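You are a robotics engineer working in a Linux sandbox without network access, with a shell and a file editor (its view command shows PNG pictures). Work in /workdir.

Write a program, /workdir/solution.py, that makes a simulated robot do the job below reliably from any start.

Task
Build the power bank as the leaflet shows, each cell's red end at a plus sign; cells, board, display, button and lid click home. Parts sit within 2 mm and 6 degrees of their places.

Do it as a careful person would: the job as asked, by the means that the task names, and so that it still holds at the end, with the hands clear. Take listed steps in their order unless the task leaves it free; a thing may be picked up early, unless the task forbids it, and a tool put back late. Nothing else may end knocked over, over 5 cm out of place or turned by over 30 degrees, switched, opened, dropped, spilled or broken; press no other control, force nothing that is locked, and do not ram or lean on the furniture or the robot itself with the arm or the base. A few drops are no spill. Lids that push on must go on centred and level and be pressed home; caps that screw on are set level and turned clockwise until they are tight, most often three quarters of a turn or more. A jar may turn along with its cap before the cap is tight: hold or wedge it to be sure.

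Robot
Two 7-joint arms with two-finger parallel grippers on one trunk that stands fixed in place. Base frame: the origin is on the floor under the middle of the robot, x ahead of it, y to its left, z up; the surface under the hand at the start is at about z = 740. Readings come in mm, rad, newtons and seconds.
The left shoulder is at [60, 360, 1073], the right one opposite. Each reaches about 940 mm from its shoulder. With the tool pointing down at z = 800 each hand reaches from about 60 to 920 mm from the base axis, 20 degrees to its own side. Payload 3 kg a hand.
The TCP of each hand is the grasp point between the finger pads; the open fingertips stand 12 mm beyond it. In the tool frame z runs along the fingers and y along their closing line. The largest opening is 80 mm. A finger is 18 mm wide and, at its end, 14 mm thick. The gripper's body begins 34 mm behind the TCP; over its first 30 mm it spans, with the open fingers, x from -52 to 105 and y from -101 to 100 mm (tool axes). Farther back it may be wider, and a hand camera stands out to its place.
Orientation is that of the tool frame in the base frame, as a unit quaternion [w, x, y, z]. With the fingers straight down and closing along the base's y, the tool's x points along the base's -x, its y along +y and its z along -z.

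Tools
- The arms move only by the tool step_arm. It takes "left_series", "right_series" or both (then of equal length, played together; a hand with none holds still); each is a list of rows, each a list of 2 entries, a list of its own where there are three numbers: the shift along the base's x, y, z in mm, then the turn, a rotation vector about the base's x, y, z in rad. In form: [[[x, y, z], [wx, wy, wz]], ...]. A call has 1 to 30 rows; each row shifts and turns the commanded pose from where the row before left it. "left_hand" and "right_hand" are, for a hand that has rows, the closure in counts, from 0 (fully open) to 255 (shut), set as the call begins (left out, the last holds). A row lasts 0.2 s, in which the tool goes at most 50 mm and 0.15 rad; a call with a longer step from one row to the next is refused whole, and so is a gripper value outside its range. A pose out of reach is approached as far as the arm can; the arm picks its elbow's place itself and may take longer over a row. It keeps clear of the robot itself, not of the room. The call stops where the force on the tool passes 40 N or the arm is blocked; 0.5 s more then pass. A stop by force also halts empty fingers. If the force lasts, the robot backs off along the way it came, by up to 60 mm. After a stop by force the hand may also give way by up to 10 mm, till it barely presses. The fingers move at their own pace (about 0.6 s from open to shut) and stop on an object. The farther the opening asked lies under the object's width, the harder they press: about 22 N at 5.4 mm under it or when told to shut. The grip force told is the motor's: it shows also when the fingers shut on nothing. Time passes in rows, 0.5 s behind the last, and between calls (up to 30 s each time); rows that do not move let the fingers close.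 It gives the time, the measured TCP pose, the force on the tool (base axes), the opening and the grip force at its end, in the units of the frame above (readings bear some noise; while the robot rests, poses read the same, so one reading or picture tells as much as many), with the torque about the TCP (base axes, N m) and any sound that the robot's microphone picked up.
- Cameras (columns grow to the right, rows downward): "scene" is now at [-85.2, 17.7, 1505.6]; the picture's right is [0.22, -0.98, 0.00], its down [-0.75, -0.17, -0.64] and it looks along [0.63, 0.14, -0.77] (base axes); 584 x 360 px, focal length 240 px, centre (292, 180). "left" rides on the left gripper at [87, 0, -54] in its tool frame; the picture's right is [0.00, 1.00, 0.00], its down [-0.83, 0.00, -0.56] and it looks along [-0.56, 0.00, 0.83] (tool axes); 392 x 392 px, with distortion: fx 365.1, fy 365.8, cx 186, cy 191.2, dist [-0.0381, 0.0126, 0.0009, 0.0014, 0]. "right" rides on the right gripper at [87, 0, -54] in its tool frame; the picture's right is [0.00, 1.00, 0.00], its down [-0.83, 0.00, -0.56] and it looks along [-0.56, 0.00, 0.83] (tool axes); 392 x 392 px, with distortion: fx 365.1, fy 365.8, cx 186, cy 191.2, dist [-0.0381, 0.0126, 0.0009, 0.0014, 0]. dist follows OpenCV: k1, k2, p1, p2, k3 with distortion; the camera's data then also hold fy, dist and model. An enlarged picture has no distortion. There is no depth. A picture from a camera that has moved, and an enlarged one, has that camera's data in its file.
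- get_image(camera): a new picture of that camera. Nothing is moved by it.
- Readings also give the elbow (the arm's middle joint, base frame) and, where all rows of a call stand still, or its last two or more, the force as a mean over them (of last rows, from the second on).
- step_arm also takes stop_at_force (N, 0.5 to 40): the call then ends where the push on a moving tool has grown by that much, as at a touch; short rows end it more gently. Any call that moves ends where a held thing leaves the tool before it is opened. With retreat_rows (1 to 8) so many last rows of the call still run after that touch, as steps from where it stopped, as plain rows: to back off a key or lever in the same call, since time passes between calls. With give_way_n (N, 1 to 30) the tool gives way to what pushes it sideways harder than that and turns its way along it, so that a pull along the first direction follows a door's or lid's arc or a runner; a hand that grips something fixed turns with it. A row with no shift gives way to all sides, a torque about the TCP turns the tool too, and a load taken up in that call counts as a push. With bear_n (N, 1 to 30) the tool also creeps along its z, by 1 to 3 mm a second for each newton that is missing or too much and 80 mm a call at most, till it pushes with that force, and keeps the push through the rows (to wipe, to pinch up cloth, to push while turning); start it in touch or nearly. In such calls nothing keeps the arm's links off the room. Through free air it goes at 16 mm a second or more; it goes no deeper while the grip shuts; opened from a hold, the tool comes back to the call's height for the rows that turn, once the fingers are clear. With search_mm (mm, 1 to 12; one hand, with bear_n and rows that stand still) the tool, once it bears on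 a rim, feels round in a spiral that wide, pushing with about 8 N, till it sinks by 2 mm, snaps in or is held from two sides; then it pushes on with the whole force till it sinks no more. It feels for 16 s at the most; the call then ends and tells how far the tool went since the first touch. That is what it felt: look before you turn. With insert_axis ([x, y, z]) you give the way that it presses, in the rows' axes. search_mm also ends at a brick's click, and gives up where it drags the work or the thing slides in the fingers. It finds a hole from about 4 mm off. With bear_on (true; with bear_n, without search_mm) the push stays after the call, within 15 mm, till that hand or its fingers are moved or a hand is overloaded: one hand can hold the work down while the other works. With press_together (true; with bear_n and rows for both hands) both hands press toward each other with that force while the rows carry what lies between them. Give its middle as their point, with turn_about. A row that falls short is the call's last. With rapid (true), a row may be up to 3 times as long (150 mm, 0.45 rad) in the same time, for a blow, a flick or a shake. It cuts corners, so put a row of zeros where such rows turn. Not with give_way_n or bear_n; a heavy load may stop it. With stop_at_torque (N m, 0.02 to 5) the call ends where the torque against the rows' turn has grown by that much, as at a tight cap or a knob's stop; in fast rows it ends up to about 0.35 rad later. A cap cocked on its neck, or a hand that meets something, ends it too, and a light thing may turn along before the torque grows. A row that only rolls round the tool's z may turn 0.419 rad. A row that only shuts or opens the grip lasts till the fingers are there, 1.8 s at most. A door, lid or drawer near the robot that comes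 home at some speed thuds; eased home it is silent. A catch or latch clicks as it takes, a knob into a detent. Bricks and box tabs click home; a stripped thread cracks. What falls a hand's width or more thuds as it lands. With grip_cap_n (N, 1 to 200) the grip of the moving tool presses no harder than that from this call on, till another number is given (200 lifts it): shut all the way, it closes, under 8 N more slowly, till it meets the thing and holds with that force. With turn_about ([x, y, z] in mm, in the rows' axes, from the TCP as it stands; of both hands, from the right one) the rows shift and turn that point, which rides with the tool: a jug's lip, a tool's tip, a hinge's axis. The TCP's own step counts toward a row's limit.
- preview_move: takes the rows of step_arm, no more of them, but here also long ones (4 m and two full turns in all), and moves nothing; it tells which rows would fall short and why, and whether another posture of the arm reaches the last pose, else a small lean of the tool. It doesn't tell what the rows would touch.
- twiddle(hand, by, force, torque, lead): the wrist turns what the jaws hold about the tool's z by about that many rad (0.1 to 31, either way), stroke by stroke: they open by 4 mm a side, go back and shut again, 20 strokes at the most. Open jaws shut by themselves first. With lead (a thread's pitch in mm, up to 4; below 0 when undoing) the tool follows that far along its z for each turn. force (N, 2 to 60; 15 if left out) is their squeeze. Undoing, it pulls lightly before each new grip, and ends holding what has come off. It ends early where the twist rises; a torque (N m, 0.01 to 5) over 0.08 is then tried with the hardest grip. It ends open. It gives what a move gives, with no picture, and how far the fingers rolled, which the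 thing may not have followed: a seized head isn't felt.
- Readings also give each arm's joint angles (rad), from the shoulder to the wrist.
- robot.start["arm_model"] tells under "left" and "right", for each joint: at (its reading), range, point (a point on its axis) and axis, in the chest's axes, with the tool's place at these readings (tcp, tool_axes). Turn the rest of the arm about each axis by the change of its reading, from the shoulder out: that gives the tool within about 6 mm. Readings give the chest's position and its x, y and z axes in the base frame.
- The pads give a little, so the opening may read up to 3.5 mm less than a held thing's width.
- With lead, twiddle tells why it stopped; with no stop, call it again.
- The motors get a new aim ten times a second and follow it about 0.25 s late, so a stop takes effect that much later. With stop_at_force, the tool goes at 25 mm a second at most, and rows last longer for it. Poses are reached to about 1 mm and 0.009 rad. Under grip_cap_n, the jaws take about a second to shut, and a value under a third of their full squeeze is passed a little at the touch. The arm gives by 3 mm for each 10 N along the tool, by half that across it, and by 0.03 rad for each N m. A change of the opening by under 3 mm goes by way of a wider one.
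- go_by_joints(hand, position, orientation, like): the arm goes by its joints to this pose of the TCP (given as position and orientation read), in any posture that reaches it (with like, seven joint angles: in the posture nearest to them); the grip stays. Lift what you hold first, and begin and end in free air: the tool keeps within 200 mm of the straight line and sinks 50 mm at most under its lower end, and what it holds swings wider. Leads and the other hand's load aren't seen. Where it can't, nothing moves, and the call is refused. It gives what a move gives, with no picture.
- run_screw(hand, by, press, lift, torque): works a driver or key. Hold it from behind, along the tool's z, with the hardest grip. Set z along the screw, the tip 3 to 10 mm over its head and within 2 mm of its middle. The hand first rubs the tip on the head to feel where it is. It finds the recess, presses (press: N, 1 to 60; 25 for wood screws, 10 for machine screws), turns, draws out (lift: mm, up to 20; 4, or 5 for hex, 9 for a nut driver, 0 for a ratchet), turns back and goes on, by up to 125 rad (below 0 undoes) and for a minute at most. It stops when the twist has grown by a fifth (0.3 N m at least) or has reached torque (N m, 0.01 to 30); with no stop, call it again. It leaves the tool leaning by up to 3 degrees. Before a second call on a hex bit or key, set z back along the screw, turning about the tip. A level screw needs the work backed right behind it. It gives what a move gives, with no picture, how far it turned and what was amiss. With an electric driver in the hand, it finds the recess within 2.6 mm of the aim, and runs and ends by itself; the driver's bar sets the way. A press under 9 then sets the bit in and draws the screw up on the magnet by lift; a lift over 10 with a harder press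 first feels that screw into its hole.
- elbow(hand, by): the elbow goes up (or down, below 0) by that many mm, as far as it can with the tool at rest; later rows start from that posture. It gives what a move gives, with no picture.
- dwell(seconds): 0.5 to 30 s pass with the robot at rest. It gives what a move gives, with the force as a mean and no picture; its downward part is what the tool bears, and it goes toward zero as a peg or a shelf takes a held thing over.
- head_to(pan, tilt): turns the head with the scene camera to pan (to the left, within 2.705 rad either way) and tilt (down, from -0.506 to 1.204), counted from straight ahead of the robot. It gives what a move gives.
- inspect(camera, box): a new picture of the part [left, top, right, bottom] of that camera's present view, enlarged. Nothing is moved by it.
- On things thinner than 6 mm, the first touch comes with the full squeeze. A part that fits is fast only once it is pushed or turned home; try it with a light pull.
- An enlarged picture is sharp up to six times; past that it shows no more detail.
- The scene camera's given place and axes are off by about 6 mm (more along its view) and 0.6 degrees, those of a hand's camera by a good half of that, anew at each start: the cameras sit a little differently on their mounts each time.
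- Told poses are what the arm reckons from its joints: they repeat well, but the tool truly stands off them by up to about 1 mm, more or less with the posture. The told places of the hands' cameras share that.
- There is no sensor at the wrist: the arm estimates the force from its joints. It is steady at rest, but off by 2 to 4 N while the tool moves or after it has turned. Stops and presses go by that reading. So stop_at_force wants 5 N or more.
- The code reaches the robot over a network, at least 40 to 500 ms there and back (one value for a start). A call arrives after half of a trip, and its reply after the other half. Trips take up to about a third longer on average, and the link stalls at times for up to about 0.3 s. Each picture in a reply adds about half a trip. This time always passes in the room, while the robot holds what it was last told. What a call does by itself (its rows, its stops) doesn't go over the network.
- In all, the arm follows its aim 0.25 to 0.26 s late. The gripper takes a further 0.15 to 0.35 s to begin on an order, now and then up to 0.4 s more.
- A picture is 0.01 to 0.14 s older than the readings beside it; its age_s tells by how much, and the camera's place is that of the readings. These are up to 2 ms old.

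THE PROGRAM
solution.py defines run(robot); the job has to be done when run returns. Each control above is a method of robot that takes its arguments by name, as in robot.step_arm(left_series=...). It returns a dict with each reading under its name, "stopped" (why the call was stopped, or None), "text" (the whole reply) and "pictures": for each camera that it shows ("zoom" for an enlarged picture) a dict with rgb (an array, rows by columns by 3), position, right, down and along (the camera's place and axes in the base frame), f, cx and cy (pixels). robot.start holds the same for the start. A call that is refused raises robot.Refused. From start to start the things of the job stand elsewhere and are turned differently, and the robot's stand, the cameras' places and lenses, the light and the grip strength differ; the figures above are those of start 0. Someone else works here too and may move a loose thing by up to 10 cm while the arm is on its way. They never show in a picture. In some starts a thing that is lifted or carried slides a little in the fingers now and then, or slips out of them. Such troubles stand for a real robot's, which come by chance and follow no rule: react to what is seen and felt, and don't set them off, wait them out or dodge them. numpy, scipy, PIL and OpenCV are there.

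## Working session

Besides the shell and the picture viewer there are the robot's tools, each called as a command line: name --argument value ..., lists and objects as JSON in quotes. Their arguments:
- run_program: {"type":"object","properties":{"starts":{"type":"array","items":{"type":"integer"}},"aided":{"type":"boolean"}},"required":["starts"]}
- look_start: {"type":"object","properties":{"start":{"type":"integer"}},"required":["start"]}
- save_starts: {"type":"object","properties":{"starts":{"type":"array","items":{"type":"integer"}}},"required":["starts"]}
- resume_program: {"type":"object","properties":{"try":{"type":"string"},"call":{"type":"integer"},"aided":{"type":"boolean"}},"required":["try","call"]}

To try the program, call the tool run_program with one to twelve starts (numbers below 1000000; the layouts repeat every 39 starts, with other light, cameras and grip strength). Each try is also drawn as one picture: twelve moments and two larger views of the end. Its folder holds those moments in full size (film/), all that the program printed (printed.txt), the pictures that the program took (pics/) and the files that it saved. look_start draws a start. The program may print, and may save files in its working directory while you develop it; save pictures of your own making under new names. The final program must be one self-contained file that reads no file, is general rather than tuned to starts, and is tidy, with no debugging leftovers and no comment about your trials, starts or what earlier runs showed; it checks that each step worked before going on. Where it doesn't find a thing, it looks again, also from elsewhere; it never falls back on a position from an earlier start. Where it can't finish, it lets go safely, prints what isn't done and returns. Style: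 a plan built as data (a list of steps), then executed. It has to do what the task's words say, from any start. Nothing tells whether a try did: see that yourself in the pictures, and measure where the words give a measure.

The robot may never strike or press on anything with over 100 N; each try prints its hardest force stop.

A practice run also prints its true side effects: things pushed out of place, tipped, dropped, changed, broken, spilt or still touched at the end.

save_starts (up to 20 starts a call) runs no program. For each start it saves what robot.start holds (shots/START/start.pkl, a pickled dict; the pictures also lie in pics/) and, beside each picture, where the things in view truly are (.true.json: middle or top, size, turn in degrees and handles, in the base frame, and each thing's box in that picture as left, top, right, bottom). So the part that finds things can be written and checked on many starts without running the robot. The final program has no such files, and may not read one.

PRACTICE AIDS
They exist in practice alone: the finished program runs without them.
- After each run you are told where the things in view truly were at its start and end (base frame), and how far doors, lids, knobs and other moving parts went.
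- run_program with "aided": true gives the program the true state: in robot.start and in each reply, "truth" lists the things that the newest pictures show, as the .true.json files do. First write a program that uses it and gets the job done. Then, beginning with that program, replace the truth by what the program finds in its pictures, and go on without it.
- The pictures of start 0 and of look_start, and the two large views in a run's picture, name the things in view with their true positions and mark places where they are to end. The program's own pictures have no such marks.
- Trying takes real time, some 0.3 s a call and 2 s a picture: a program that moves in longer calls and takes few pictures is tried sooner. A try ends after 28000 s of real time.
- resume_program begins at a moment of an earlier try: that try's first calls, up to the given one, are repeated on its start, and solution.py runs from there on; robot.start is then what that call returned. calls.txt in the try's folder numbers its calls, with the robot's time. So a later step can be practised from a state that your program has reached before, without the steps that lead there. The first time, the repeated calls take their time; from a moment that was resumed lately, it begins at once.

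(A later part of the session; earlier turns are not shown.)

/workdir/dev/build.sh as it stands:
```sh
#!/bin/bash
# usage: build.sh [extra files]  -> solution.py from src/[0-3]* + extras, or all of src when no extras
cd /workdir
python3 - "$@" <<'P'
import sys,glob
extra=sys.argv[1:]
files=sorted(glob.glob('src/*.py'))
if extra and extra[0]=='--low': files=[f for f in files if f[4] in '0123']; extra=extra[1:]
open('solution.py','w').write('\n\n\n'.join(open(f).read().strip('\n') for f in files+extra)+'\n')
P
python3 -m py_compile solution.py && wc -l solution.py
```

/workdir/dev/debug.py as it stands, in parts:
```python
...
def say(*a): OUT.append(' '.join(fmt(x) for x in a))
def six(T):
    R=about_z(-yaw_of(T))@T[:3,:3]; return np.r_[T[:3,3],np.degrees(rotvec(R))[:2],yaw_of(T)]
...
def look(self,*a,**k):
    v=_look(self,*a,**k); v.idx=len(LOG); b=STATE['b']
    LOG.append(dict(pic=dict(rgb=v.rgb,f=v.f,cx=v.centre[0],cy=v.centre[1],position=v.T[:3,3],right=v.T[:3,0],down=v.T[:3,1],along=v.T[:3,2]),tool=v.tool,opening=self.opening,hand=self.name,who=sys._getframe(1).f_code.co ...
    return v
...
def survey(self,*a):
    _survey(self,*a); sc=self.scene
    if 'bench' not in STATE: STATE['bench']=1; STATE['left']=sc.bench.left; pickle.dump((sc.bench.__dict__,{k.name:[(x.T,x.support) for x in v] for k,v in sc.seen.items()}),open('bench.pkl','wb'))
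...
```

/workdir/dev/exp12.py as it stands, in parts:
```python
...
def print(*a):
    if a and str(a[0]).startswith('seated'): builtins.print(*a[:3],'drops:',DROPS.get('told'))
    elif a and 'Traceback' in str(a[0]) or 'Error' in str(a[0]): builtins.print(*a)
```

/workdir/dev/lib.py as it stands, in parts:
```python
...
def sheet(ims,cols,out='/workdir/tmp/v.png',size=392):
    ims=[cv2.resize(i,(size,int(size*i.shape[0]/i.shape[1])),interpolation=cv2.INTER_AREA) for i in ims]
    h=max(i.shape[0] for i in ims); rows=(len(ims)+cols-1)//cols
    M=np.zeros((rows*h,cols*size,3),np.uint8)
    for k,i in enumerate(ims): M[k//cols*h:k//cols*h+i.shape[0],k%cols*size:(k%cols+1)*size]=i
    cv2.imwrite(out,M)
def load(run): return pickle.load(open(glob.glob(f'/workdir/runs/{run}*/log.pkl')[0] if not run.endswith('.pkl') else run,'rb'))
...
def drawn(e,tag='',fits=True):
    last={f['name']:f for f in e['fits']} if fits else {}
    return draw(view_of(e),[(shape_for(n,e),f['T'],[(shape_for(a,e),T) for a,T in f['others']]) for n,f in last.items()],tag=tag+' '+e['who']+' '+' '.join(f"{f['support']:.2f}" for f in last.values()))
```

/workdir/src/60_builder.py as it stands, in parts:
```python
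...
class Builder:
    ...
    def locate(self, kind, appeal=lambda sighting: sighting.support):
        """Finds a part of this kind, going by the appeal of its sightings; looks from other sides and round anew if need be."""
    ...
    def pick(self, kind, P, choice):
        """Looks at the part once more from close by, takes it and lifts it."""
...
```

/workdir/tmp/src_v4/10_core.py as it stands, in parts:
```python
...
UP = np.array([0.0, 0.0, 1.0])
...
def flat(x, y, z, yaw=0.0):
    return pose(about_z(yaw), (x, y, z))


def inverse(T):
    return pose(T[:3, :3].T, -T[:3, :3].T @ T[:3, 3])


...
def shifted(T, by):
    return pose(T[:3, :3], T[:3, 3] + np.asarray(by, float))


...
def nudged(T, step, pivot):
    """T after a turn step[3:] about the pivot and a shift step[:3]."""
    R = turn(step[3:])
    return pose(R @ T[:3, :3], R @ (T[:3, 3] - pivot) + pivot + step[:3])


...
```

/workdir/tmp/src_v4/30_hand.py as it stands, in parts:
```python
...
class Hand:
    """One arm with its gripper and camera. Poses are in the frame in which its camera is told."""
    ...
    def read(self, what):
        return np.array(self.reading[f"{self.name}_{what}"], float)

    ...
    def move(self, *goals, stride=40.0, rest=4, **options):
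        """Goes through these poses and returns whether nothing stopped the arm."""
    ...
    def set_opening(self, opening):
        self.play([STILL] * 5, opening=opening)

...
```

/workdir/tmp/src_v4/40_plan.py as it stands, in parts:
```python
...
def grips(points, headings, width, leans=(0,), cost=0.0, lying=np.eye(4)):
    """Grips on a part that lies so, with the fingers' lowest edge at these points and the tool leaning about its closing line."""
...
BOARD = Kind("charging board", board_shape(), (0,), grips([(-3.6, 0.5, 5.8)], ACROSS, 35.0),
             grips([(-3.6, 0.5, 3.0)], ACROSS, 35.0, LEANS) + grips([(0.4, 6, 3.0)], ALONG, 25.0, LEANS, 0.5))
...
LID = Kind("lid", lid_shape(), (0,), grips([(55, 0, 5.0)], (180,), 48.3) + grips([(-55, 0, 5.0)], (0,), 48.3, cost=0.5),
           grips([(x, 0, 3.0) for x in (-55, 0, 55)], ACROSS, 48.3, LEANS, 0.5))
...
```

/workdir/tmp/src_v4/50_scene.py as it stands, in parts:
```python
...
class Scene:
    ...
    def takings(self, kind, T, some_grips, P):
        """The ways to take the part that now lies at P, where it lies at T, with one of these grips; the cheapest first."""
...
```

run_program --starts '[200,201,202,203,204,205,206,207,208,209,210,211]'

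```text
start 200: the program ran to its end; ended at 690 s after 345 calls; force stops 0; side effects: none; picture: runs/054_start200/film.png
truly, at the start (base frame, mm): power bank case middle [724.0, 62.0, 747.0], turned 103.0 degrees; contact bridge middle [748.0, -111.0, 752.0], turned -70.0 degrees; port plate middle [762.0, -151.0, 753.0], turned -70.0 degrees; torch plate middle [776.0, -190.0, 753.0], turned -70.0 degrees; round cell middle [555.0, 330.0, 753.0], turned 85.0 degrees; round cell middle [691.0, 206.0, 749.0], turned -26.0 degrees; round cell middle [837.0, 384.0, 749.0], turned -45.0 degrees; round cell middle [806.0, 167.0, 749.0], turned -91.0 degrees; charging board middle [615.0, 95.0, 747.0], turned -120.0 degrees; charge display middle [702.0, -204.0, 754.0], turned -70.0 degrees; button cap middle [629.0, -199.0, 756.0], turned -70.0 degrees; power bank lid middle [523.0, -51.0, 747.0], turned 85.0 degrees; cell board middle [660.0, 300.0, 746.0], turned -90.0 degrees; torch lamp middle [638.0, -352.0, 754.0], turned -90.0 degrees; main board middle [575.0, -390.0, 752.0], turned -90.0 degrees; earpiece middle [638.0, -390.0, 753.0], turned -90.0 degrees
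truly, at the end (base frame, mm): power bank case middle [647.0, -8.0, 747.0], turned 63.0 degrees; port plate middle [687.0, 70.0, 751.0], turned -117.0 degrees; torch plate middle [606.0, -86.0, 751.0], turned -117.0 degrees; round cell middle [614.0, -46.0, 751.0], turned 63.0 degrees; round cell middle [634.0, -57.0, 751.0], turned 63.0 degrees; round cell middle [647.0, 16.0, 751.0], turned 63.0 degrees; round cell middle [666.0, 6.0, 751.0], turned 63.0 degrees; charging board middle [679.0, 54.0, 753.0], turned 62.0 degrees; charge display middle [672.0, 54.0, 758.0], turned -117.0 degrees; button cap middle [689.0, 45.0, 761.0], turned -35.0 degrees; power bank lid middle [647.0, -8.0, 758.0], turned 63.0 degrees
first far cell: the left hand stopped on its way: stopped in row 2 (left hand): the held thing left the tool; the commanded pose is now the measured one
first near cell: the cell is not where it was
The power bank is built.

start 201: the program ran to its end; ended at 725 s after 385 calls; force stops 0; side effects: none; picture: runs/054_start201/film.png
truly, at the start (base frame, mm): power bank case middle [491.0, -37.0, 747.0], turned -93.0 degrees; contact bridge middle [771.0, -127.0, 752.0], turned -78.0 degrees; port plate middle [779.0, -168.0, 753.0], turned -78.0 degrees; torch plate middle [788.0, -209.0, 753.0], turned -78.0 degrees; round cell middle [507.0, 146.0, 749.0], turned -79.0 degrees; round cell middle [577.0, 186.0, 749.0], turned -4.0 degrees; round cell middle [620.0, 373.0, 753.0], turned 119.0 degrees; round cell middle [793.0, 162.0, 749.0], turned -154.0 degrees; charging board middle [637.0, -134.0, 751.0], turned -33.0 degrees; charge display middle [712.0, -213.0, 754.0], turned -78.0 degrees; button cap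 middle [640.0, -198.0, 756.0], turned -78.0 degrees; power bank lid middle [685.0, 49.0, 747.0], turned 109.0 degrees; torch lamp middle [638.0, -352.0, 754.0], turned -90.0 degrees; main board middle [575.0, -390.0, 752.0], turned -90.0 degrees; earpiece middle [638.0, -390.0, 753.0], turned -90.0 degrees; round loudspeaker middle [688.0, -352.0, 754.0], turned -90.0 degrees
truly, at the end (base frame, mm): power bank case middle [518.0, -31.0, 747.0], turned -91.0 degrees; port plate middle [517.0, -118.0, 751.0], turned -91.0 degrees; round cell middle [529.0, 18.0, 751.0], turned -91.0 degrees; round cell middle [507.0, 17.0, 751.0], turned -91.0 degrees; round cell middle [529.0, -53.0, 751.0], turned -91.0 degrees; round cell middle [506.0, -52.0, 751.0], turned -91.0 degrees; charge display middle [523.0, -98.0, 758.0], turned -91.0 degrees; button cap middle [504.0, -98.0, 760.0], turned -107.0 degrees; power bank lid middle [518.0, -31.0, 758.0], turned -91.0 degrees
contact bridge: the contact bridge is not where it was
first far cell: the cell is not where it was
second near cell: the left hand stopped on its way: stopped in row 27 (left hand): the held thing left the tool; the commanded pose is now the measured one
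The power bank is built.

start 202: the program ran to its end; ended at 689 s after 360 calls; force stops 0; side effects: none; picture: runs/054_start202/film.png
truly, at the start (base frame, mm): power bank case middle [638.0, 9.0, 747.0], turned 36.0 degrees; contact bridge middle [664.0, -228.0, 752.0], turned -85.0 degrees; port plate middle [667.0, -270.0, 753.0], turned -85.0 degrees; torch plate middle [671.0, -312.0, 753.0], turned -85.0 degrees; round cell middle [444.0, 192.0, 753.0], turned -5.0 degrees; round cell middle [431.0, 67.0, 749.0], turned -162.0 degrees; round cell middle [573.0, 217.0, 753.0], turned -100.0 degrees; round cell middle [722.0, 149.0, 749.0], turned -80.0 degrees; charging board middle [376.0, -69.0, 747.0], turned -41.0 degrees; charge display middle [595.0, -306.0, 754.0], turned -85.0 degrees; button cap middle [526.0, -281.0, 756.0], turned -85.0 degrees; power bank lid middle [505.0, -61.0, 747.0], turned 88.0 degrees; cell board middle [548.0, 221.0, 746.0], turned -100.0 degrees; fittings board middle [598.0, -275.0, 745.0], turned -85.0 degrees; torch lamp middle [538.0, -452.0, 754.0], turned -90.0 degrees; round loudspeaker middle [588.0, -452.0, 754.0], turned -90.0 degrees
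truly, at the end (base frame, mm): power bank case middle [644.0, 8.0, 747.0], turned 89.0 degrees; port plate middle [646.0, 96.0, 751.0], turned -92.0 degrees; round cell middle [654.0, -43.0, 751.0], turned 89.0 degrees; round cell middle [631.0, -41.0, 751.0], turned 89.0 degrees; round cell middle [633.0, 28.0, 751.0], turned 89.0 degrees; round cell middle [655.0, 28.0, 751.0], turned 89.0 degrees; charge display middle [639.0, 74.0, 758.0], turned -91.0 degrees; button cap middle [658.0, 74.0, 760.0], turned -79.0 degrees; power bank lid middle [644.0, 7.0, 758.0], turned 89.0 degrees
The power bank is built.

start 203: the program ran to its end; ended at 687 s after 368 calls; force stops 0; side effects: none; picture: runs/054_start203/film.png
truly, at the start (base frame, mm): power bank case middle [621.0, 55.0, 747.0], turned -92.0 degrees; contact bridge middle [653.0, -173.0, 752.0], turned -109.0 degrees; port plate middle [640.0, -213.0, 753.0], turned -109.0 degrees; torch plate middle [626.0, -253.0, 753.0], turned -109.0 degrees; round cell middle [466.0, 306.0, 753.0], turned 47.0 degrees; round cell middle [514.0, 126.0, 749.0], turned 136.0 degrees; round cell middle [598.0, 357.0, 752.0], turned -74.0 degrees; round cell middle [802.0, 176.0, 749.0], turned 54.0 degrees; charging board middle [773.0, 71.0, 747.0], turned -22.0 degrees; charge display middle [559.0, -217.0, 754.0], turned -109.0 degrees; button cap middle [506.0, -166.0, 756.0], turned -109.0 degrees; power bank lid middle [703.0, 76.0, 747.0], turned -85.0 degrees; fittings board middle [574.0, -190.0, 745.0], turned -109.0 degrees; cell board middle [573.0, 288.0, 746.0], turned -74.0 degrees; torch lamp middle [588.0, -402.0, 754.0], turned -90.0 degrees; main board middle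 [525.0, -440.0, 752.0], turned -90.0 degrees
truly, at the end (base frame, mm): power bank case middle [622.0, 56.0, 747.0], turned -94.0 degrees; port plate middle [615.0, -32.0, 751.0], turned -94.0 degrees; round cell middle [609.0, 37.0, 751.0], turned -94.0 degrees; round cell middle [615.0, 106.0, 751.0], turned -94.0 degrees; round cell middle [631.0, 34.0, 751.0], turned -94.0 degrees; charging board middle [617.0, -13.0, 753.0], turned -94.0 degrees; charge display middle [623.0, -10.0, 758.0], turned -94.0 degrees; button cap middle [604.0, -9.0, 760.0], turned -103.0 degrees; power bank lid middle [622.0, 57.0, 758.0], turned -94.0 degrees
first far cell: the cell is not where it was
second near cell: the left hand stopped on its way: stopped in row 18 (left hand): the held thing left the tool; the commanded pose is now the measured one
The power bank is built.

start 204: the program ran to its end; ended at 677 s after 358 calls; force stops 0; side effects: none; picture: runs/054_start204/film.png
truly, at the start (base frame, mm): power bank case middle [761.0, 5.0, 747.0], turned 173.0 degrees; contact bridge middle [790.0, -160.0, 752.0], turned -70.0 degrees; port plate middle [804.0, -200.0, 753.0], turned -70.0 degrees; torch plate middle [819.0, -239.0, 753.0], turned -70.0 degrees; round cell middle [630.0, 232.0, 753.0], turned -81.0 degrees; round cell middle [686.0, 314.0, 753.0], turned 86.0 degrees; round cell middle [754.0, 260.0, 753.0], turned -97.0 degrees; round cell middle [776.0, 150.0, 749.0], turned 22.0 degrees; charging board middle [497.0, 19.0, 747.0], turned 16.0 degrees; charge display middle [744.0, -253.0, 754.0], turned -70.0 degrees; button cap middle [671.0, -248.0, 756.0], turned -70.0 degrees; power bank lid middle [582.0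, 48.0, 747.0], turned 100.0 degrees; main board middle [575.0, -440.0, 752.0], turned -90.0 degrees; torch lamp middle [638.0, -402.0, 754.0], turned -90.0 degrees; earpiece middle [638.0, -440.0, 753.0], turned -90.0 degrees; round loudspeaker middle [688.0, -402.0, 754.0], turned -90.0 degrees
truly, at the end (base frame, mm): power bank case middle [679.0, -63.0, 747.0], turned -123.0 degrees; port plate middle [631.0, -137.0, 751.0], turned -123.0 degrees; round cell middle [697.0, -16.0, 751.0], turned -123.0 degrees; round cell middle [677.0, -87.0, 751.0], turned -123.0 degrees; round cell middle [716.0, -27.0, 751.0], turned -123.0 degrees; round cell middle [659.0, -75.0, 751.0], turned -123.0 degrees; charging board middle [641.0, -122.0, 753.0], turned -123.0 degrees; charge display middle [648.0, -122.0, 758.0], turned -123.0 degrees; button cap middle [632.0, -112.0, 760.0], turned -92.0 degrees; power bank lid middle [680.0, -63.0, 758.0], turned -123.0 degrees
torch plate: the torch plate does not sit in its place
The power bank is built.

start 205: the program ran to its end; ended at 885 s after 414 calls; force stops 0; side effects: none; picture: runs/054_start205/film.png
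truly, at the start (base frame, mm): power bank case middle [773.0, 87.0, 747.0], turned -61.0 degrees; contact bridge middle [729.0, -57.0, 752.0], turned -66.0 degrees; port plate middle [746.0, -96.0, 753.0], turned -66.0 degrees; torch plate middle [763.0, -134.0, 753.0], turned -66.0 degrees; round cell middle [612.0, 381.0, 753.0], turned 98.0 degrees; round cell middle [663.0, 371.0, 753.0], turned -82.0 degrees; round cell middle [730.0, 306.0, 751.0], turned 99.0 degrees; round cell middle [810.0, 226.0, 749.0], turned -152.0 degrees; charging board middle [652.0, 274.0, 747.0], turned -169.0 degrees; charge display middle [690.0, -153.0, 754.0], turned -66.0 degrees; button cap middle [616.0, -153.0, 756.0], turned -66.0 degrees; power bank lid middle [557.0, 89.0, 747.0], turned 149.0 degrees; main board middle [575.0, -340.0, 752.0], turned -90.0 degrees; torch lamp middle [638.0, -302.0, 754.0], turned -90.0 degrees; earpiece middle [638.0, -340.0, 753.0], turned -90.0 degrees; round loudspeaker middle [688.0, -302.0, 754.0], turned -90.0 degrees
truly, at the end (base frame, mm): power bank case middle [590.0, 192.0, 747.0], turned -44.0 degrees; contact bridge middle [580.0, 202.0, 750.0], turned -44.0 degrees; port plate middle [653.0, 131.0, 751.0], turned -44.0 degrees; round cell middle [613.0, 185.0, 751.0], turned -44.0 degrees; round cell middle [547.0, 218.0, 751.0], turned -44.0 degrees; round cell middle [563.0, 233.0, 751.0], turned -44.0 degrees; round cell middle [598.0, 169.0, 751.0], turned -44.0 degrees; charging board middle [640.0, 143.0, 753.0], turned -45.0 degrees; charge display middle [642.0, 150.0, 758.0], turned -43.0 degrees; button cap middle [629.0, 136.0, 760.0], turned -72.0 degrees; power bank lid middle [590.0, 192.0, 758.0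], turned -44.0 degrees
first far cell: the left hand stopped on its way: stopped in row 21 (left hand): the held thing left the tool; the commanded pose is now the measured one
second near cell: the left hand stopped on its way: stopped in row 24 (left hand): the held thing left the tool; the commanded pose is now the measured one
port plate: the right hand stopped on its way: stopped in row 17 (right hand): the held thing left the tool; the commanded pose is now the measured one
The power bank is built.

start 206: the program ran to its end; ended at 644 s after 344 calls; force stops 0; side effects: none; picture: runs/054_start206/film.png
truly, at the start (base frame, mm): power bank case middle [800.0, 126.0, 747.0], turned -75.0 degrees; contact bridge middle [759.0, -27.0, 752.0], turned -88.0 degrees; port plate middle [761.0, -69.0, 753.0], turned -88.0 degrees; torch plate middle [762.0, -111.0, 753.0], turned -88.0 degrees; round cell middle [548.0, 289.0, 752.0], turned 75.0 degrees; round cell middle [611.0, 228.0, 749.0], turned 62.0 degrees; round cell middle [719.0, 237.0, 749.0], turned -101.0 degrees; round cell middle [708.0, 453.0, 751.0], turned -136.0 degrees; charging board middle [539.0, 201.0, 747.0], turned 140.0 degrees; charge display middle [687.0, -101.0, 754.0], turned -88.0 degrees; button cap middle [619.0, -74.0, 756.0], turned -88.0 degrees; power bank lid middle [540.0, 96.0, 747.0], turned -143.0 degrees; torch lamp middle [638.0, -302.0, 754.0], turned -90.0 degrees; round loudspeaker middle [688.0, -302.0, 754.0], turned -90.0 degrees; earpiece middle [638.0, -340.0, 753.0], turned -90.0 degrees; vibration motor middle [688.0, -340.0, 754.0], turned -90.0 degrees
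truly, at the end (base frame, mm): power bank case middle [518.0, -79.0, 747.0], turned -105.0 degrees; contact bridge middle [522.0, -65.0, 750.0], turned -106.0 degrees; torch plate middle [541.0, 6.0, 751.0], turned -106.0 degrees; round cell middle [523.0, -102.0, 751.0], turned -105.0 degrees; round cell middle [520.0, -28.0, 751.0], turned -105.0 degrees; round cell middle [541.0, -34.0, 751.0], turned -105.0 degrees; round cell middle [501.0, -96.0, 751.0], turned -105.0 degrees; charging board middle [499.0, -146.0, 753.0], turned -105.0 degrees; power bank lid middle [518.0, -79.0, 758.0], turned -105.0 degrees
The power bank is built.

start 207: the program ran to its end; ended at 814 s after 370 calls; force stops 0; side effects: none; picture: runs/054_start207/film.png
truly, at the start (base frame, mm): power bank case middle [791.0, 79.0, 747.0], turned 127.0 degrees; contact bridge middle [771.0, -69.0, 752.0], turned -55.0 degrees; port plate middle [795.0, -103.0, 753.0], turned -55.0 degrees; torch plate middle [819.0, -138.0, 753.0], turned -55.0 degrees; round cell middle [592.0, 317.0, 753.0], turned -83.0 degrees; round cell middle [642.0, 322.0, 753.0], turned -83.0 degrees; round cell middle [692.0, 328.0, 753.0], turned -83.0 degrees; round cell middle [860.0, 298.0, 749.0], turned -55.0 degrees; charging board middle [560.0, -132.0, 747.0], turned 133.0 degrees; charge display middle [751.0, -171.0, 754.0], turned -55.0 degrees; button cap middle [679.0, -185.0, 756.0], turned -55.0 degrees; power bank lid middle [604.0, 101.0, 747.0], turned 38.0 degrees; main board middle [625.0, -390.0, 752.0], turned -90.0 degrees; cell board middle [667.0, 325.0, 746.0], turned -83.0 degrees; torch lamp middle [688.0, -352.0, 754.0], turned -90.0 degrees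; earpiece middle [688.0, -390.0, 753.0], turned -90.0 degrees
truly, at the end (base frame, mm): power bank case middle [641.0, -9.0, 747.0], turned 47.0 degrees; port plate middle [700.0, 55.0, 751.0], turned -133.0 degrees; round cell middle [599.0, -38.0, 751.0], turned 47.0 degrees; round cell middle [615.0, -52.0, 751.0], turned 47.0 degrees; round cell middle [647.0, 14.0, 751.0], turned 47.0 degrees; round cell middle [663.0, -1.0, 751.0], turned 47.0 degrees; charge display middle [682.0, 44.0, 758.0], turned -133.0 degrees; button cap middle [695.0, 31.0, 760.0], turned -55.0 degrees; power bank lid middle [641.0, -9.0, 758.0], turned 47.0 degrees
The power bank is built.

start 208: the program ran to its end; ended at 646 s after 347 calls; force stops 0; side effects: none; picture: runs/054_start208/film.png
truly, at the start (base frame, mm): power bank case middle [628.0, -27.0, 747.0], turned -3.0 degrees; contact bridge middle [732.0, -190.0, 752.0], turned -94.0 degrees; port plate middle [730.0, -232.0, 753.0], turned -94.0 degrees; torch plate middle [727.0, -274.0, 753.0], turned -94.0 degrees; round cell middle [508.0, 250.0, 753.0], turned -89.0 degrees; round cell middle [558.0, 252.0, 753.0], turned -89.0 degrees; round cell middle [676.0, 290.0, 753.0], turned -3.0 degrees; round cell middle [772.0, 150.0, 749.0], turned 24.0 degrees; charging board middle [492.0, -27.0, 747.0], turned 31.0 degrees; charge display middle [653.0, -257.0, 754.0], turned -94.0 degrees; button cap middle [588.0, -223.0, 756.0], turned -94.0 degrees; power bank lid middle [567.0, 95.0, 747.0], turned -29.0 degrees; cell board middle [583.0, 252.0, 746.0], turned -89.0 degrees; torch lamp middle [588.0, -402.0, 754.0], turned -90.0 degrees; round loudspeaker middle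 [638.0, -402.0, 754.0], turned -90.0 degrees; earpiece middle [588.0, -440.0, 753.0], turned -90.0 degrees
truly, at the end (base frame, mm): power bank case middle [632.0, -27.0, 747.0], turned -4.0 degrees; port plate middle [720.0, -33.0, 751.0], turned 176.0 degrees; round cell middle [654.0, -18.0, 751.0], turned -4.0 degrees; round cell middle [653.0, -40.0, 751.0], turned -4.0 degrees; charging board middle [702.0, -32.0, 753.0], turned -4.0 degrees; charge display middle [699.0, -26.0, 758.0], turned 176.0 degrees; button cap middle [698.0, -45.0, 760.0], turned -82.0 degrees; power bank lid middle [632.0, -27.0, 758.0], turned -3.0 degrees
The power bank is built.

start 209: the program ran to its end; ended at 741 s after 411 calls; force stops 0; side effects: none; picture: runs/054_start209/film.png
truly, at the start (base frame, mm): power bank case middle [812.0, 98.0, 747.0], turned -57.0 degrees; contact bridge middle [831.0, -168.0, 752.0], turned -115.0 degrees; port plate middle [813.0, -206.0, 753.0], turned -115.0 degrees; torch plate middle [795.0, -244.0, 753.0], turned -115.0 degrees; round cell middle [591.0, 264.0, 753.0], turned -63.0 degrees; round cell middle [669.0, 280.0, 753.0], turned -90.0 degrees; round cell middle [719.0, 280.0, 753.0], turned -90.0 degrees; round cell middle [750.0, 349.0, 749.0], turned 22.0 degrees; charging board middle [624.0, -20.0, 747.0], turned -41.0 degrees; charge display middle [732.0, -201.0, 754.0], turned -115.0 degrees; button cap middle [685.0, -145.0, 756.0], turned -115.0 degrees; power bank lid middle [622.0, 108.0, 747.0], turned 37.0 degrees; main board middle [625.0, -390.0, 752.0], turned -90.0 degrees; torch lamp middle [688.0, -352.0, 754.0], turned -90.0 degrees; earpiece middle [688.0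, -390.0, 753.0], turned -90.0 degrees; cell board middle [694.0, 280.0, 746.0], turned -90.0 degrees
truly, at the end (base frame, mm): power bank case middle [557.0, -95.0, 747.0], turned -89.0 degrees; torch plate middle [554.0, -7.0, 751.0], turned -89.0 degrees; round cell middle [567.0, -46.0, 751.0], turned -89.0 degrees; round cell middle [544.0, -46.0, 751.0], turned -89.0 degrees; round cell middle [546.0, -116.0, 751.0], turned -89.0 degrees; round cell middle [568.0, -116.0, 751.0], turned -89.0 degrees; power bank lid middle [557.0, -95.0, 758.0], turned -89.0 degrees
The power bank is built.

start 210: the program ran to its end; ended at 727 s after 348 calls; force stops 0; side effects: none; picture: runs/054_start210/film.png
truly, at the start (base frame, mm): power bank case middle [752.0, -96.0, 747.0], turned -86.0 degrees; contact bridge middle [658.0, -148.0, 752.0], turned -120.0 degrees; port plate middle [637.0, -185.0, 753.0], turned -120.0 degrees; torch plate middle [616.0, -221.0, 753.0], turned -120.0 degrees; round cell middle [535.0, 300.0, 753.0], turned -90.0 degrees; round cell middle [587.0, 392.0, 749.0], turned -153.0 degrees; round cell middle [677.0, 260.0, 753.0], turned -22.0 degrees; round cell middle [781.0, 361.0, 749.0], turned 25.0 degrees; charging board middle [661.0, 107.0, 747.0], turned 120.0 degrees; charge display middle [557.0, -173.0, 754.0], turned -120.0 degrees; button cap middle [514.0, -113.0, 756.0], turned -120.0 degrees; power bank lid middle [520.0, 69.0, 747.0], turned -136.0 degrees; cell board middle [610.0, 300.0, 746.0], turned -90.0 degrees; torch lamp middle [588.0, -352.0, 754.0], turned -90.0 degrees; main board middle [525.0, -390.0, 752.0], turned -90.0 degrees; fittings board middle [576.0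, -149.0, 745.0], turned -120.0 degrees
truly, at the end (base frame, mm): power bank case middle [456.0, 191.0, 747.0], turned -89.0 degrees; port plate middle [458.0, 103.0, 751.0], turned -89.0 degrees; round cell middle [444.0, 239.0, 751.0], turned -89.0 degrees; round cell middle [445.0, 169.0, 751.0], turned -89.0 degrees; round cell middle [467.0, 170.0, 751.0], turned -89.0 degrees; charging board middle [457.0, 121.0, 753.0], turned -89.0 degrees; charge display middle [463.0, 125.0, 758.0], turned -89.0 degrees; button cap middle [444.0, 124.0, 760.0], turned -111.0 degrees; power bank lid middle [456.0, 191.0, 758.0], turned -89.0 degrees
The power bank is built.

start 211: the program ran to its end; ended at 737 s after 373 calls; force stops 0; side effects: none; picture: runs/054_start211/film.png
truly, at the start (base frame, mm): power bank case middle [679.0, 4.0, 747.0], turned 180.0 degrees; contact bridge middle [746.0, -173.0, 752.0], turned -122.0 degrees; port plate middle [723.0, -208.0, 753.0], turned -122.0 degrees; torch plate middle [701.0, -244.0, 753.0], turned -122.0 degrees; round cell middle [598.0, 156.0, 749.0], turned -62.0 degrees; round cell middle [747.0, 158.0, 752.0], turned 48.0 degrees; round cell middle [809.0, 288.0, 751.0], turned -121.0 degrees; round cell middle [879.0, 279.0, 752.0], turned 71.0 degrees; charging board middle [710.0, -374.0, 747.0], turned -65.0 degrees; charge display middle [644.0, -193.0, 754.0], turned -122.0 degrees; button cap middle [603.0, -132.0, 756.0], turned -122.0 degrees; power bank lid middle [523.0, 89.0, 747.0], turned 84.0 degrees; torch lamp middle [638.0, -452.0, 754.0], turned -90.0 degrees; fittings board middle [664.0, -171.0, 745.0], turned -122.0 degrees; round loudspeaker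 middle [688.0, -452.0, 754.0], turned -90.0 degrees; earpiece middle [638.0, -490.0, 753.0], turned -90.0 degrees
truly, at the end (base frame, mm): power bank case middle [679.0, 21.0, 747.0], turned 105.0 degrees; port plate middle [656.0, 106.0, 751.0], turned -75.0 degrees; torch plate middle [702.0, -63.0, 751.0], turned -75.0 degrees; round cell middle [663.0, 37.0, 751.0], turned 105.0 degrees; round cell middle [681.0, -30.0, 751.0], turned 105.0 degrees; round cell middle [703.0, -24.0, 751.0], turned 105.0 degrees; round cell middle [684.0, 43.0, 751.0], turned 105.0 degrees; charge display middle [656.0, 84.0, 758.0], turned -75.0 degrees; button cap middle [674.0, 89.0, 760.0], turned -119.0 degrees; power bank lid middle [679.0, 21.0, 758.0], turned 105.0 degrees
charging board: the charging board is not where it was
The power bank is built.
```

```bash
cd /workdir; cp solution.py tmp/solution_v4.py; ls runs/054_start200 runs/054_start200/film | head -30; python - <<'P'
import glob,cv2,numpy as np
ims=[]
for d in sorted(glob.glob('/workdir/runs/054_start*')):
    f=sorted(glob.glob(d+'/pics/*.png'))[-1]; im=cv2.resize(cv2.imread(f),(300,300),interpolation=cv2.INTER_AREA)
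    cv2.putText(im,d[-3:],(4,16),0,.55,(0,255,255),1); ims.append(im)
cv2.imwrite('/workdir/tmp/v.png',np.vstack([np.hstack(ims[i:i+4]) for i in (0,4,8)]))
P
```

```text
runs/054_start200:
calls.txt
film
film.png
pics
printed.txt
solution.py

runs/054_start200/film:
00_0s.png
01_24s.png
02_62s.png
03_86s.png
04_118s.png
05_166s.png
06_208s.png
07_297s.png
08_371s.png
09_462s.png
10_632s.png
11_690s.png
```

View /workdir/tmp/v.png

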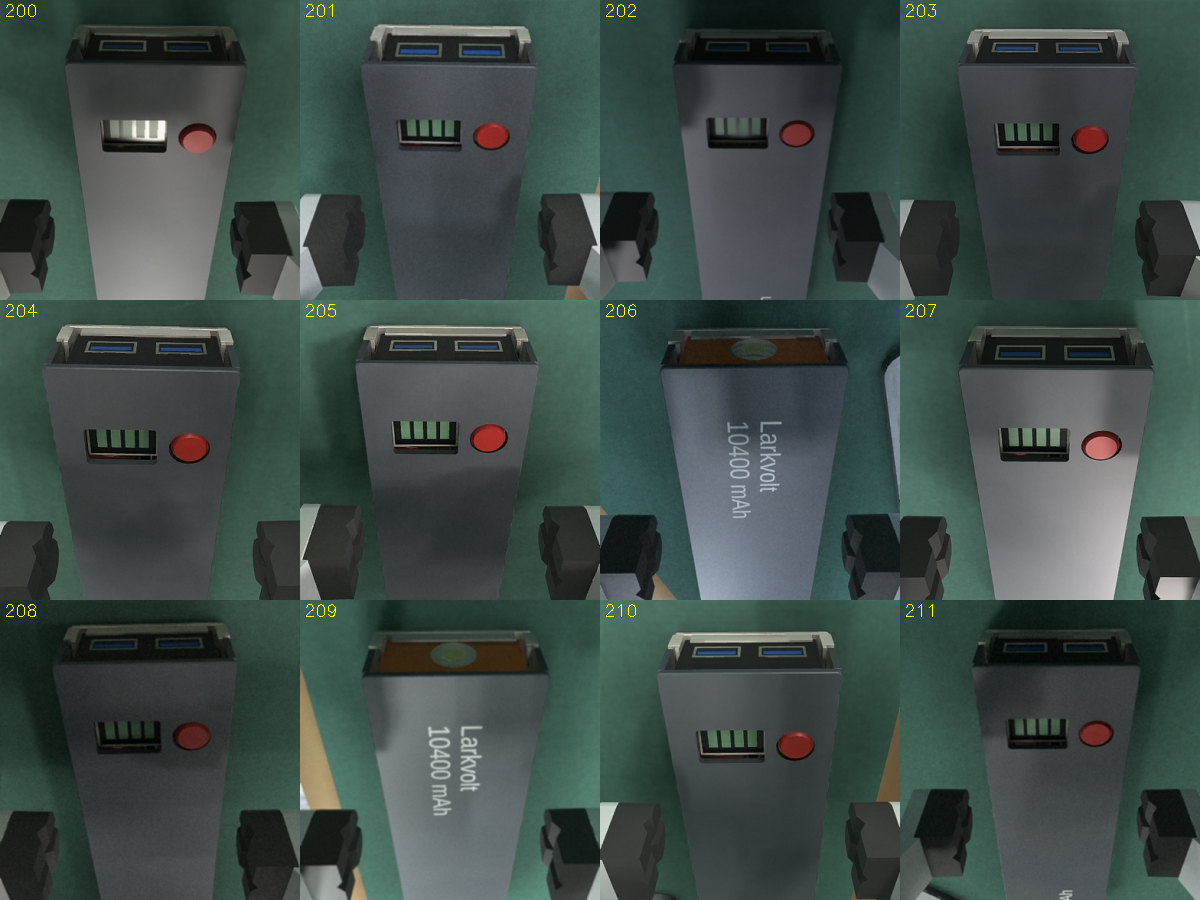

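```bash
cd /workdir; cat > dev/exp13.py <<'P'
def build(b):
    b.survey(); sc=b.scene; sc.case=flat(594,-118,740,-136)
    L=b.locate(LID); P=b.locate(BOARD); say('board in lid frame',six(inverse(L)@P))
    right,left=b.hands
    rise=Hand.rise; Hand.rise=lambda *a,**k:None
    c=[c for c in sc.takings(LID,L,grips([(-70,0,3.0)],(0,),48.3),L) if c.hand is right][0]
    b.pick(LID,L,c); b.held=None; b.hand=left
    c=[c for c in sc.takings(BOARD,P,BOARD.setting,P) if c.hand is left][0]
    b.pick(BOARD,P,c); Hand.rise=rise; h=b.hand; T0=h.aim
    def rel():
        h.look(); t={x['name'][-3:]:x for x in STATE['last'] if x['name'] in('power bank lid','charging board')}
        bb,l=t['ard'],t['lid']; a=np.radians(l['yaw']); d=np.subtract(bb['centre'],l['centre'])
        return np.round([d[0]*np.cos(a)+d[1]*np.sin(a),-d[0]*np.sin(a)+d[1]*np.cos(a),d[2],bb['yaw']-l['yaw'],l['centre'][2],l['tilt']],0).tolist()
    def go(tag,shift,rot):
        h.move(nudged(T0,np.r_[shift,np.radians(rot)],P[:3,3]),stride=2,rest=8,stop_at_force=35); F=h.read('contact_force').round().tolist(); M=h.read('wrist_torque').tolist()
        r=rel(); print(tag,F,M,r,h.opening); return r[2]>12.4 or h.opening<20
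    for deg in (8,-8,16,-16,28,-28,0):
        if go(f'yaw {deg}',(0,0,0),(0,0,deg)): return
    for y in (4,8,12,0):
        if go(f'across {y}',y*L[:3,1],(0,0,0)): return
    for z in (4,8,12):
        if go(f'up {z}',(0,0,z),(0,0,0)): return
Builder.build=build
P
dev/build.sh dev/debug.py dev/exp13.py
```

```text
1992 solution.py
```

resume_program --try "049_start37" --call 210 --aided true

```text
start 37: the program ran to its end; ended at 603 s after 64 calls; force stops 0; side effects: bank board is still touched; bank lid is still touched; picture: runs/055_start37/film.png
truly, at the start (base frame, mm): power bank case middle [704.0, -48.0, 747.0], turned 179.0 degrees; contact bridge middle [769.0, -207.0, 752.0], turned -87.0 degrees; port plate middle [771.0, -249.0, 753.0], turned -87.0 degrees; torch plate middle [774.0, -291.0, 753.0], turned -87.0 degrees; round cell middle [675.0, 12.0, 749.0], turned -171.0 degrees; round cell middle [586.0, 274.0, 751.0], turned -91.0 degrees; round cell middle [665.0, 305.0, 749.0], turned 177.0 degrees; round cell middle [744.0, 261.0, 749.0], turned 133.0 degrees; charging board middle [534.0, 4.0, 758.0], turned 22.0 degrees; charge display middle [698.0, -283.0, 754.0], turned -87.0 degrees; button cap middle [630.0, -257.0, 756.0], turned -87.0 degrees; power bank lid middle [515.0, -52.0, 747.0], turned 63.0 degrees; torch lamp middle [588.0, -452.0, 754.0], turned -90.0 degrees; round loudspeaker middle [638.0, -452.0, 754.0], turned -90.0 degrees; earpiece middle [588.0, -490.0, 753.0], turned -90.0 degrees; vibration motor middle [638.0, -490.0, 754.0], turned -90.0 degrees
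truly, at the end (base frame, mm): power bank case middle [593.0, -118.0, 747.0], turned -136.0 degrees; contact bridge middle [604.0, -108.0, 750.0], turned -137.0 degrees; round cell middle [586.0, -140.0, 751.0], turned -136.0 degrees; round cell middle [621.0, -76.0, 751.0], turned -136.0 degrees; round cell middle [637.0, -91.0, 751.0], turned -136.0 degrees; round cell middle [570.0, -125.0, 751.0], turned -136.0 degrees; charging board middle [521.0, 6.0, 758.0], turned 28.0 degrees; power bank lid middle [505.0, -50.0, 747.0], turned 67.0 degrees; cell board middle [613.0, 200.0, 746.0], turned -90.0 degrees; fittings board middle [702.0, -253.0, 745.0], turned -87.0 degrees; main board middle [525.0, -490.0, 752.0], turned -90.0 degrees; power bank leaflet middle [927.0, 83.0, 873.0], turned -90.0 degrees; small parts board middle [610.0, -490.0, 745.0], turned -90.0 degrees; slim battery middle [698.0, -490.0, 754.0], turned -90.0 degrees
yaw 8 [0.0, 3.0, 0.0] [-0.25, 0.04, -0.42] [58.0, 8.0, 12.0, -39.0, 747.0, 0.0] 34.4
yaw -8 [0.0, -4.0, 2.0] [-0.05, -0.26, 0.42] [59.0, 9.0, 11.0, -39.0, 747.0, 0.0] 34.6
yaw 16 [1.0, 5.0, -1.0] [-0.13, -0.09, -0.52] [57.0, 8.0, 11.0, -39.0, 747.0, 0.0] 36.8
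yaw -16 [-1.0, -2.0, 3.0] [-0.45, -0.23, 0.09] [58.0, 7.0, 12.0, -40.0, 747.0, 0.0] 35.2
yaw 28 [2.0, 11.0, 3.0] [0.03, -0.11, -0.04] [58.0, 8.0, 12.0, -39.0, 747.0, 0.0] 26.8
yaw -28 [2.0, -0.0, -1.0] [0.01, 0.03, -0.04] [58.0, 7.0, 11.0, -39.0, 747.0, 0.0] 0.0
seated 0 t=602 wall-elbow 181 back 4
```

```bash
cd /workdir; python - <<'P'
s=open('dev/exp13.py').read()
i=s.index("    for deg in (8,-8")
s=s[:i]+'''    for y in (5,10,15,20,0):
        if go(f'across {y}',y*L[:3,1],(0,0,0)): return
    for z in (4,8,12,16):
        if go(f'up {z}',(0,0,z),(0,0,0)): return
Builder.build=build
'''
open('dev/exp13.py','w').write(s)
P
dev/build.sh dev/debug.py dev/exp13.py
```

```text
1990 solution.py
```

resume_program --try "049_start37" --call 210 --aided true

```text
start 37: the program ran to its end; ended at 606 s after 65 calls; force stops 0; side effects: bank board is still touched; bank lid is still touched; picture: runs/056_start37/film.png
truly, at the start (base frame, mm): power bank case middle [704.0, -48.0, 747.0], turned 179.0 degrees; contact bridge middle [769.0, -207.0, 752.0], turned -87.0 degrees; port plate middle [771.0, -249.0, 753.0], turned -87.0 degrees; torch plate middle [774.0, -291.0, 753.0], turned -87.0 degrees; round cell middle [675.0, 12.0, 749.0], turned -171.0 degrees; round cell middle [586.0, 274.0, 751.0], turned -91.0 degrees; round cell middle [665.0, 305.0, 749.0], turned 177.0 degrees; round cell middle [744.0, 261.0, 749.0], turned 133.0 degrees; charging board middle [534.0, 4.0, 758.0], turned 22.0 degrees; charge display middle [698.0, -283.0, 754.0], turned -87.0 degrees; button cap middle [630.0, -257.0, 756.0], turned -87.0 degrees; power bank lid middle [515.0, -52.0, 747.0], turned 63.0 degrees; torch lamp middle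 [588.0, -452.0, 754.0], turned -90.0 degrees; round loudspeaker middle [638.0, -452.0, 754.0], turned -90.0 degrees; earpiece middle [588.0, -490.0, 753.0], turned -90.0 degrees; vibration motor middle [638.0, -490.0, 754.0], turned -90.0 degrees
truly, at the end (base frame, mm): power bank case middle [593.0, -118.0, 747.0], turned -136.0 degrees; contact bridge middle [604.0, -108.0, 750.0], turned -137.0 degrees; round cell middle [586.0, -140.0, 751.0], turned -136.0 degrees; round cell middle [621.0, -76.0, 751.0], turned -136.0 degrees; round cell middle [637.0, -91.0, 751.0], turned -136.0 degrees; round cell middle [570.0, -125.0, 751.0], turned -136.0 degrees; charging board middle [533.0, 5.0, 765.0], turned 22.0 degrees; power bank lid middle [515.0, -50.0, 751.0], turned 63.0 degrees; cell board middle [613.0, 200.0, 746.0], turned -90.0 degrees; fittings board middle [702.0, -253.0, 745.0], turned -87.0 degrees; main board middle [525.0, -490.0, 752.0], turned -90.0 degrees; small parts board middle [610.0, -490.0, 745.0], turned -90.0 degrees; power bank leaflet middle [927.0, 83.0, 873.0], turned -90.0 degrees; slim battery middle [698.0, -490.0, 754.0], turned -90.0 degrees
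across 5 [5.0, -3.0, -1.0] [-0.32, 0.11, 0.16] [58.0, 8.0, 12.0, -41.0, 747.0, 0.0] 34.0
across 10 [6.0, -7.0, 1.0] [-0.05, -0.33, 0.52] [57.0, 9.0, 11.0, -40.0, 748.0, 0.0] 34.0
across 15 [11.0, -6.0, -1.0] [-0.04, 0.26, 0.6] [58.0, 8.0, 11.0, -41.0, 748.0, 1.0] 34.0
across 20 [11.0, -9.0, 1.0] [0.07, -0.07, 0.41] [57.0, 8.0, 12.0, -41.0, 748.0, 1.0] 34.2
across 0 [-4.0, 1.0, -1.0] [-0.13, -0.15, 0.06] [58.0, 8.0, 11.0, -40.0, 747.0, 0.0] 34.0
up 4 [1.0, -1.0, -2.0] [0.32, 0.32, 0.03] [58.0, 8.0, 12.0, -41.0, 749.0, 1.0] 34.0
up 8 [-2.0, -2.0, -3.0] [0.12, -0.24, 0.07] [57.0, 9.0, 14.0, -41.0, 751.0, 3.0] 34.0
seated 0 t=606 wall-elbow 181 back 4
```

```bash
cd /workdir; python - <<'P'
import sys; sys.path.insert(0,'/workdir/dev')
from lib import *
A=load('/workdir/runs/049_start37/log.pkl'); B=load('/workdir/runs/048_start37/log.pkl')
for L,idx in ((A,(138,139,140,141,142,143,144,159,164)),(B,(58,149,150,155,156))):
  for i in idx:
    t={k['name']:k for k in L[i]['truth']}
    print(i,[(t[n]['centre'],t[n]['yaw'],t[n]['tilt'],t[n]['foot_top_z']) for n in ('charging board','power bank lid','power bank case') if n in t])
sheet([drawn(A[i],f'49#{i}',False) for i in (138,140,141,142,143,144)]+[drawn(B[i],f'48#{i}',False) for i in (58,155)],4,size=300)
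P
```

```text
138 [([529.0, 0.0, 758.0], 21.0, 0, [751.0, 765.0]), ([508.0, -56.0, 747.0], 62.0, 0, [740.0, 754.0]), ([626.0, -76.0, 747.0], -135.0, 0, [740.0, 755.0])]
139 [([578.0, -125.0, 777.0], -135.0, 3, [769.0, 784.0]), ([575.0, -66.0, 767.0], -95.0, 3, [756.0, 778.0]), ([626.0, -76.0, 747.0], -135.0, 0, [740.0, 755.0])]
140 [([578.0, -125.0, 777.0], -135.0, 3, [769.0, 784.0]), ([575.0, -66.0, 767.0], -94.0, 3, [756.0, 778.0]), ([626.0, -77.0, 747.0], -134.0, 0, [740.0, 755.0])]
141 [([578.0, -125.0, 775.0], -134.0, 9, [766.0, 784.0]), ([575.0, -65.0, 768.0], -93.0, 9, [749.0, 787.0]), ([628.0, -77.0, 747.0], -134.0, 0, [740.0, 755.0])]
142 [([580.0, -127.0, 777.0], -134.0, 2, [770.0, 784.0]), ([575.0, -68.0, 767.0], -93.0, 2, [757.0, 777.0]), ([628.0, -77.0, 747.0], -134.0, 0, [740.0, 755.0])]
143 [([580.0, -126.0, 776.0], -134.0, 5, [767.0, 784.0]), ([577.0, -67.0, 766.0], -94.0, 5, [754.0, 778.0]), ([628.0, -77.0, 747.0], -134.0, 0, [740.0, 755.0])]
144 [([582.0, -128.0, 780.0], -133.0, 2, [772.0, 787.0]), ([577.0, -70.0, 766.0], -94.0, 3, [755.0, 777.0]), ([629.0, -78.0, 747.0], -134.0, 0, [740.0, 755.0])]
159 [([529.0, 1.0, 760.0], 21.0, 7, [751.0, 769.0]), ([508.0, -54.0, 747.0], 61.0, 0, [740.0, 754.0]), ([638.0, -18.0, 747.0], -142.0, 0, [740.0, 755.0])]
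164 [([529.0, 0.0, 760.0], 21.0, 7, [751.0, 769.0]), ([508.0, -54.0, 747.0], 61.0, 0, [740.0, 754.0]), ([639.0, -20.0, 747.0], -104.0, 0, [740.0, 755.0])]
58 [([534.0, 4.0, 758.0], 22.0, 0, [751.0, 765.0]), ([515.0, -52.0, 747.0], 63.0, 0, [740.0, 754.0]), ([582.0, 95.0, 747.0], 178.0, 0, [740.0, 755.0])]
149 [([537.0, 1.0, 758.0], 16.0, 1, [751.0, 765.0]), ([511.0, -53.0, 747.0], 56.0, 0, [740.0, 754.0]), ([584.0, 95.0, 747.0], 178.0, 0, [740.0, 755.0])]
150 [([513.0, 97.0, 778.0], 178.0, 2, [770.0, 785.0]), ([554.0, 140.0, 768.0], -142.0, 1, [759.0, 777.0]), ([584.0, 95.0, 747.0], 178.0, 0, [740.0, 755.0])]
155 [([537.0, 0.0, 758.0], 15.0, 1, [751.0, 765.0]), ([510.0, -53.0, 747.0], 55.0, 0, [740.0, 754.0]), ([584.0, 95.0, 747.0], 178.0, 0, [740.0, 755.0])]
156 [([515.0, 96.0, 782.0], 177.0, 4, [774.0, 790.0]), ([510.0, -54.0, 747.0], 55.0, 0, [740.0, 754.0]), ([584.0, 95.0, 747.0], 178.0, 0, [740.0, 755.0])]
```

View /workdir/tmp/v.png

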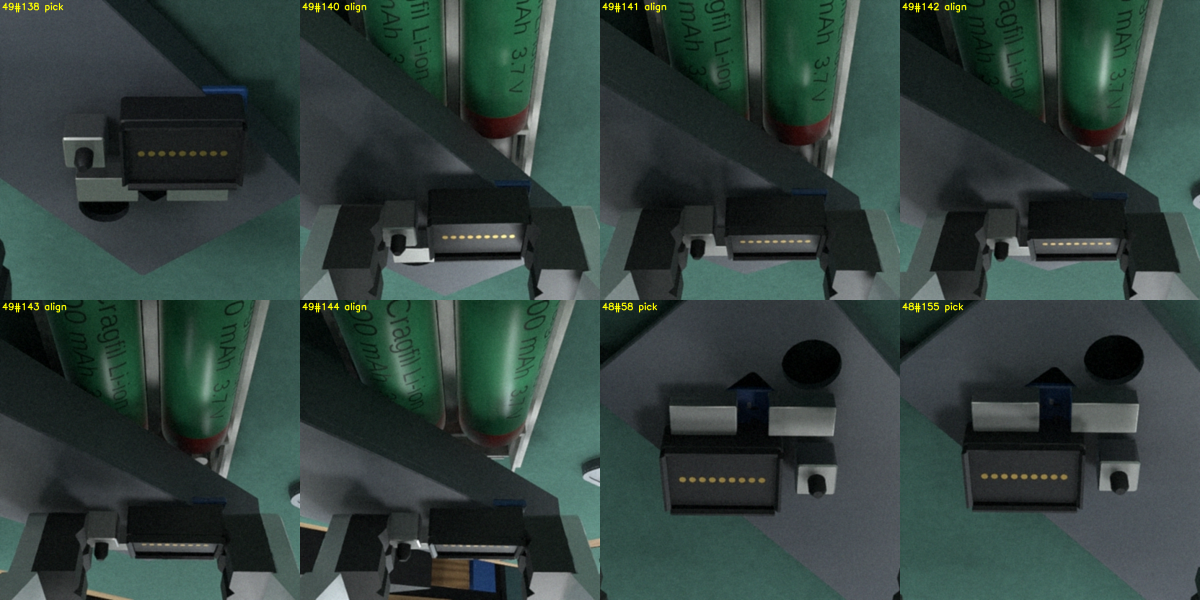

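```bash
cd /workdir; cat > dev/exp13.py <<'P'
def build(b):
    b.survey(); sc=b.scene; sc.case=flat(594,-118,740,-136)
    P=b.locate(BOARD)
    rise=Hand.rise; Hand.rise=lambda *a,**k:None
    c=sc.takings(BOARD,P,BOARD.setting,P)[0]
    b.pick(BOARD,P,c); Hand.rise=rise; h=b.hand; T0=h.aim
    def rel():
        h.look(); t={x['name'][-3:]:x for x in STATE['last'] if x['name'] in('power bank lid','charging board')}
        bb,l=t['ard'],t['lid']; a=np.radians(l['yaw']); d=np.subtract(bb['centre'],l['centre'])
        return np.round([d[0]*np.cos(a)+d[1]*np.sin(a),-d[0]*np.sin(a)+d[1]*np.cos(a),d[2],bb['yaw']-l['yaw'],bb['tilt']],0).astype(int).tolist()
    rng=np.random.default_rng(1)
    for k in range(48):
        h.move(nudged(T0,np.r_[rng.normal(size=3)*.5,np.radians(rng.normal(size=3)*2)],P[:3,3]),opening=48,rest=2); h.set_opening(0)
        if k%4==3:
            r=rel(); print(k,r,end='; ')
            if r[2]>12.4: return
    h.move(shifted(T0,10*UP),stride=3)
    for k in range(10):
        h.robot.dwell(seconds=30); r=rel(); print('hang',r,end='; ')
        if r[2]>15: return
Builder.build=build
P
dev/build.sh dev/debug.py dev/exp13.py
```

```text
1990 solution.py
```

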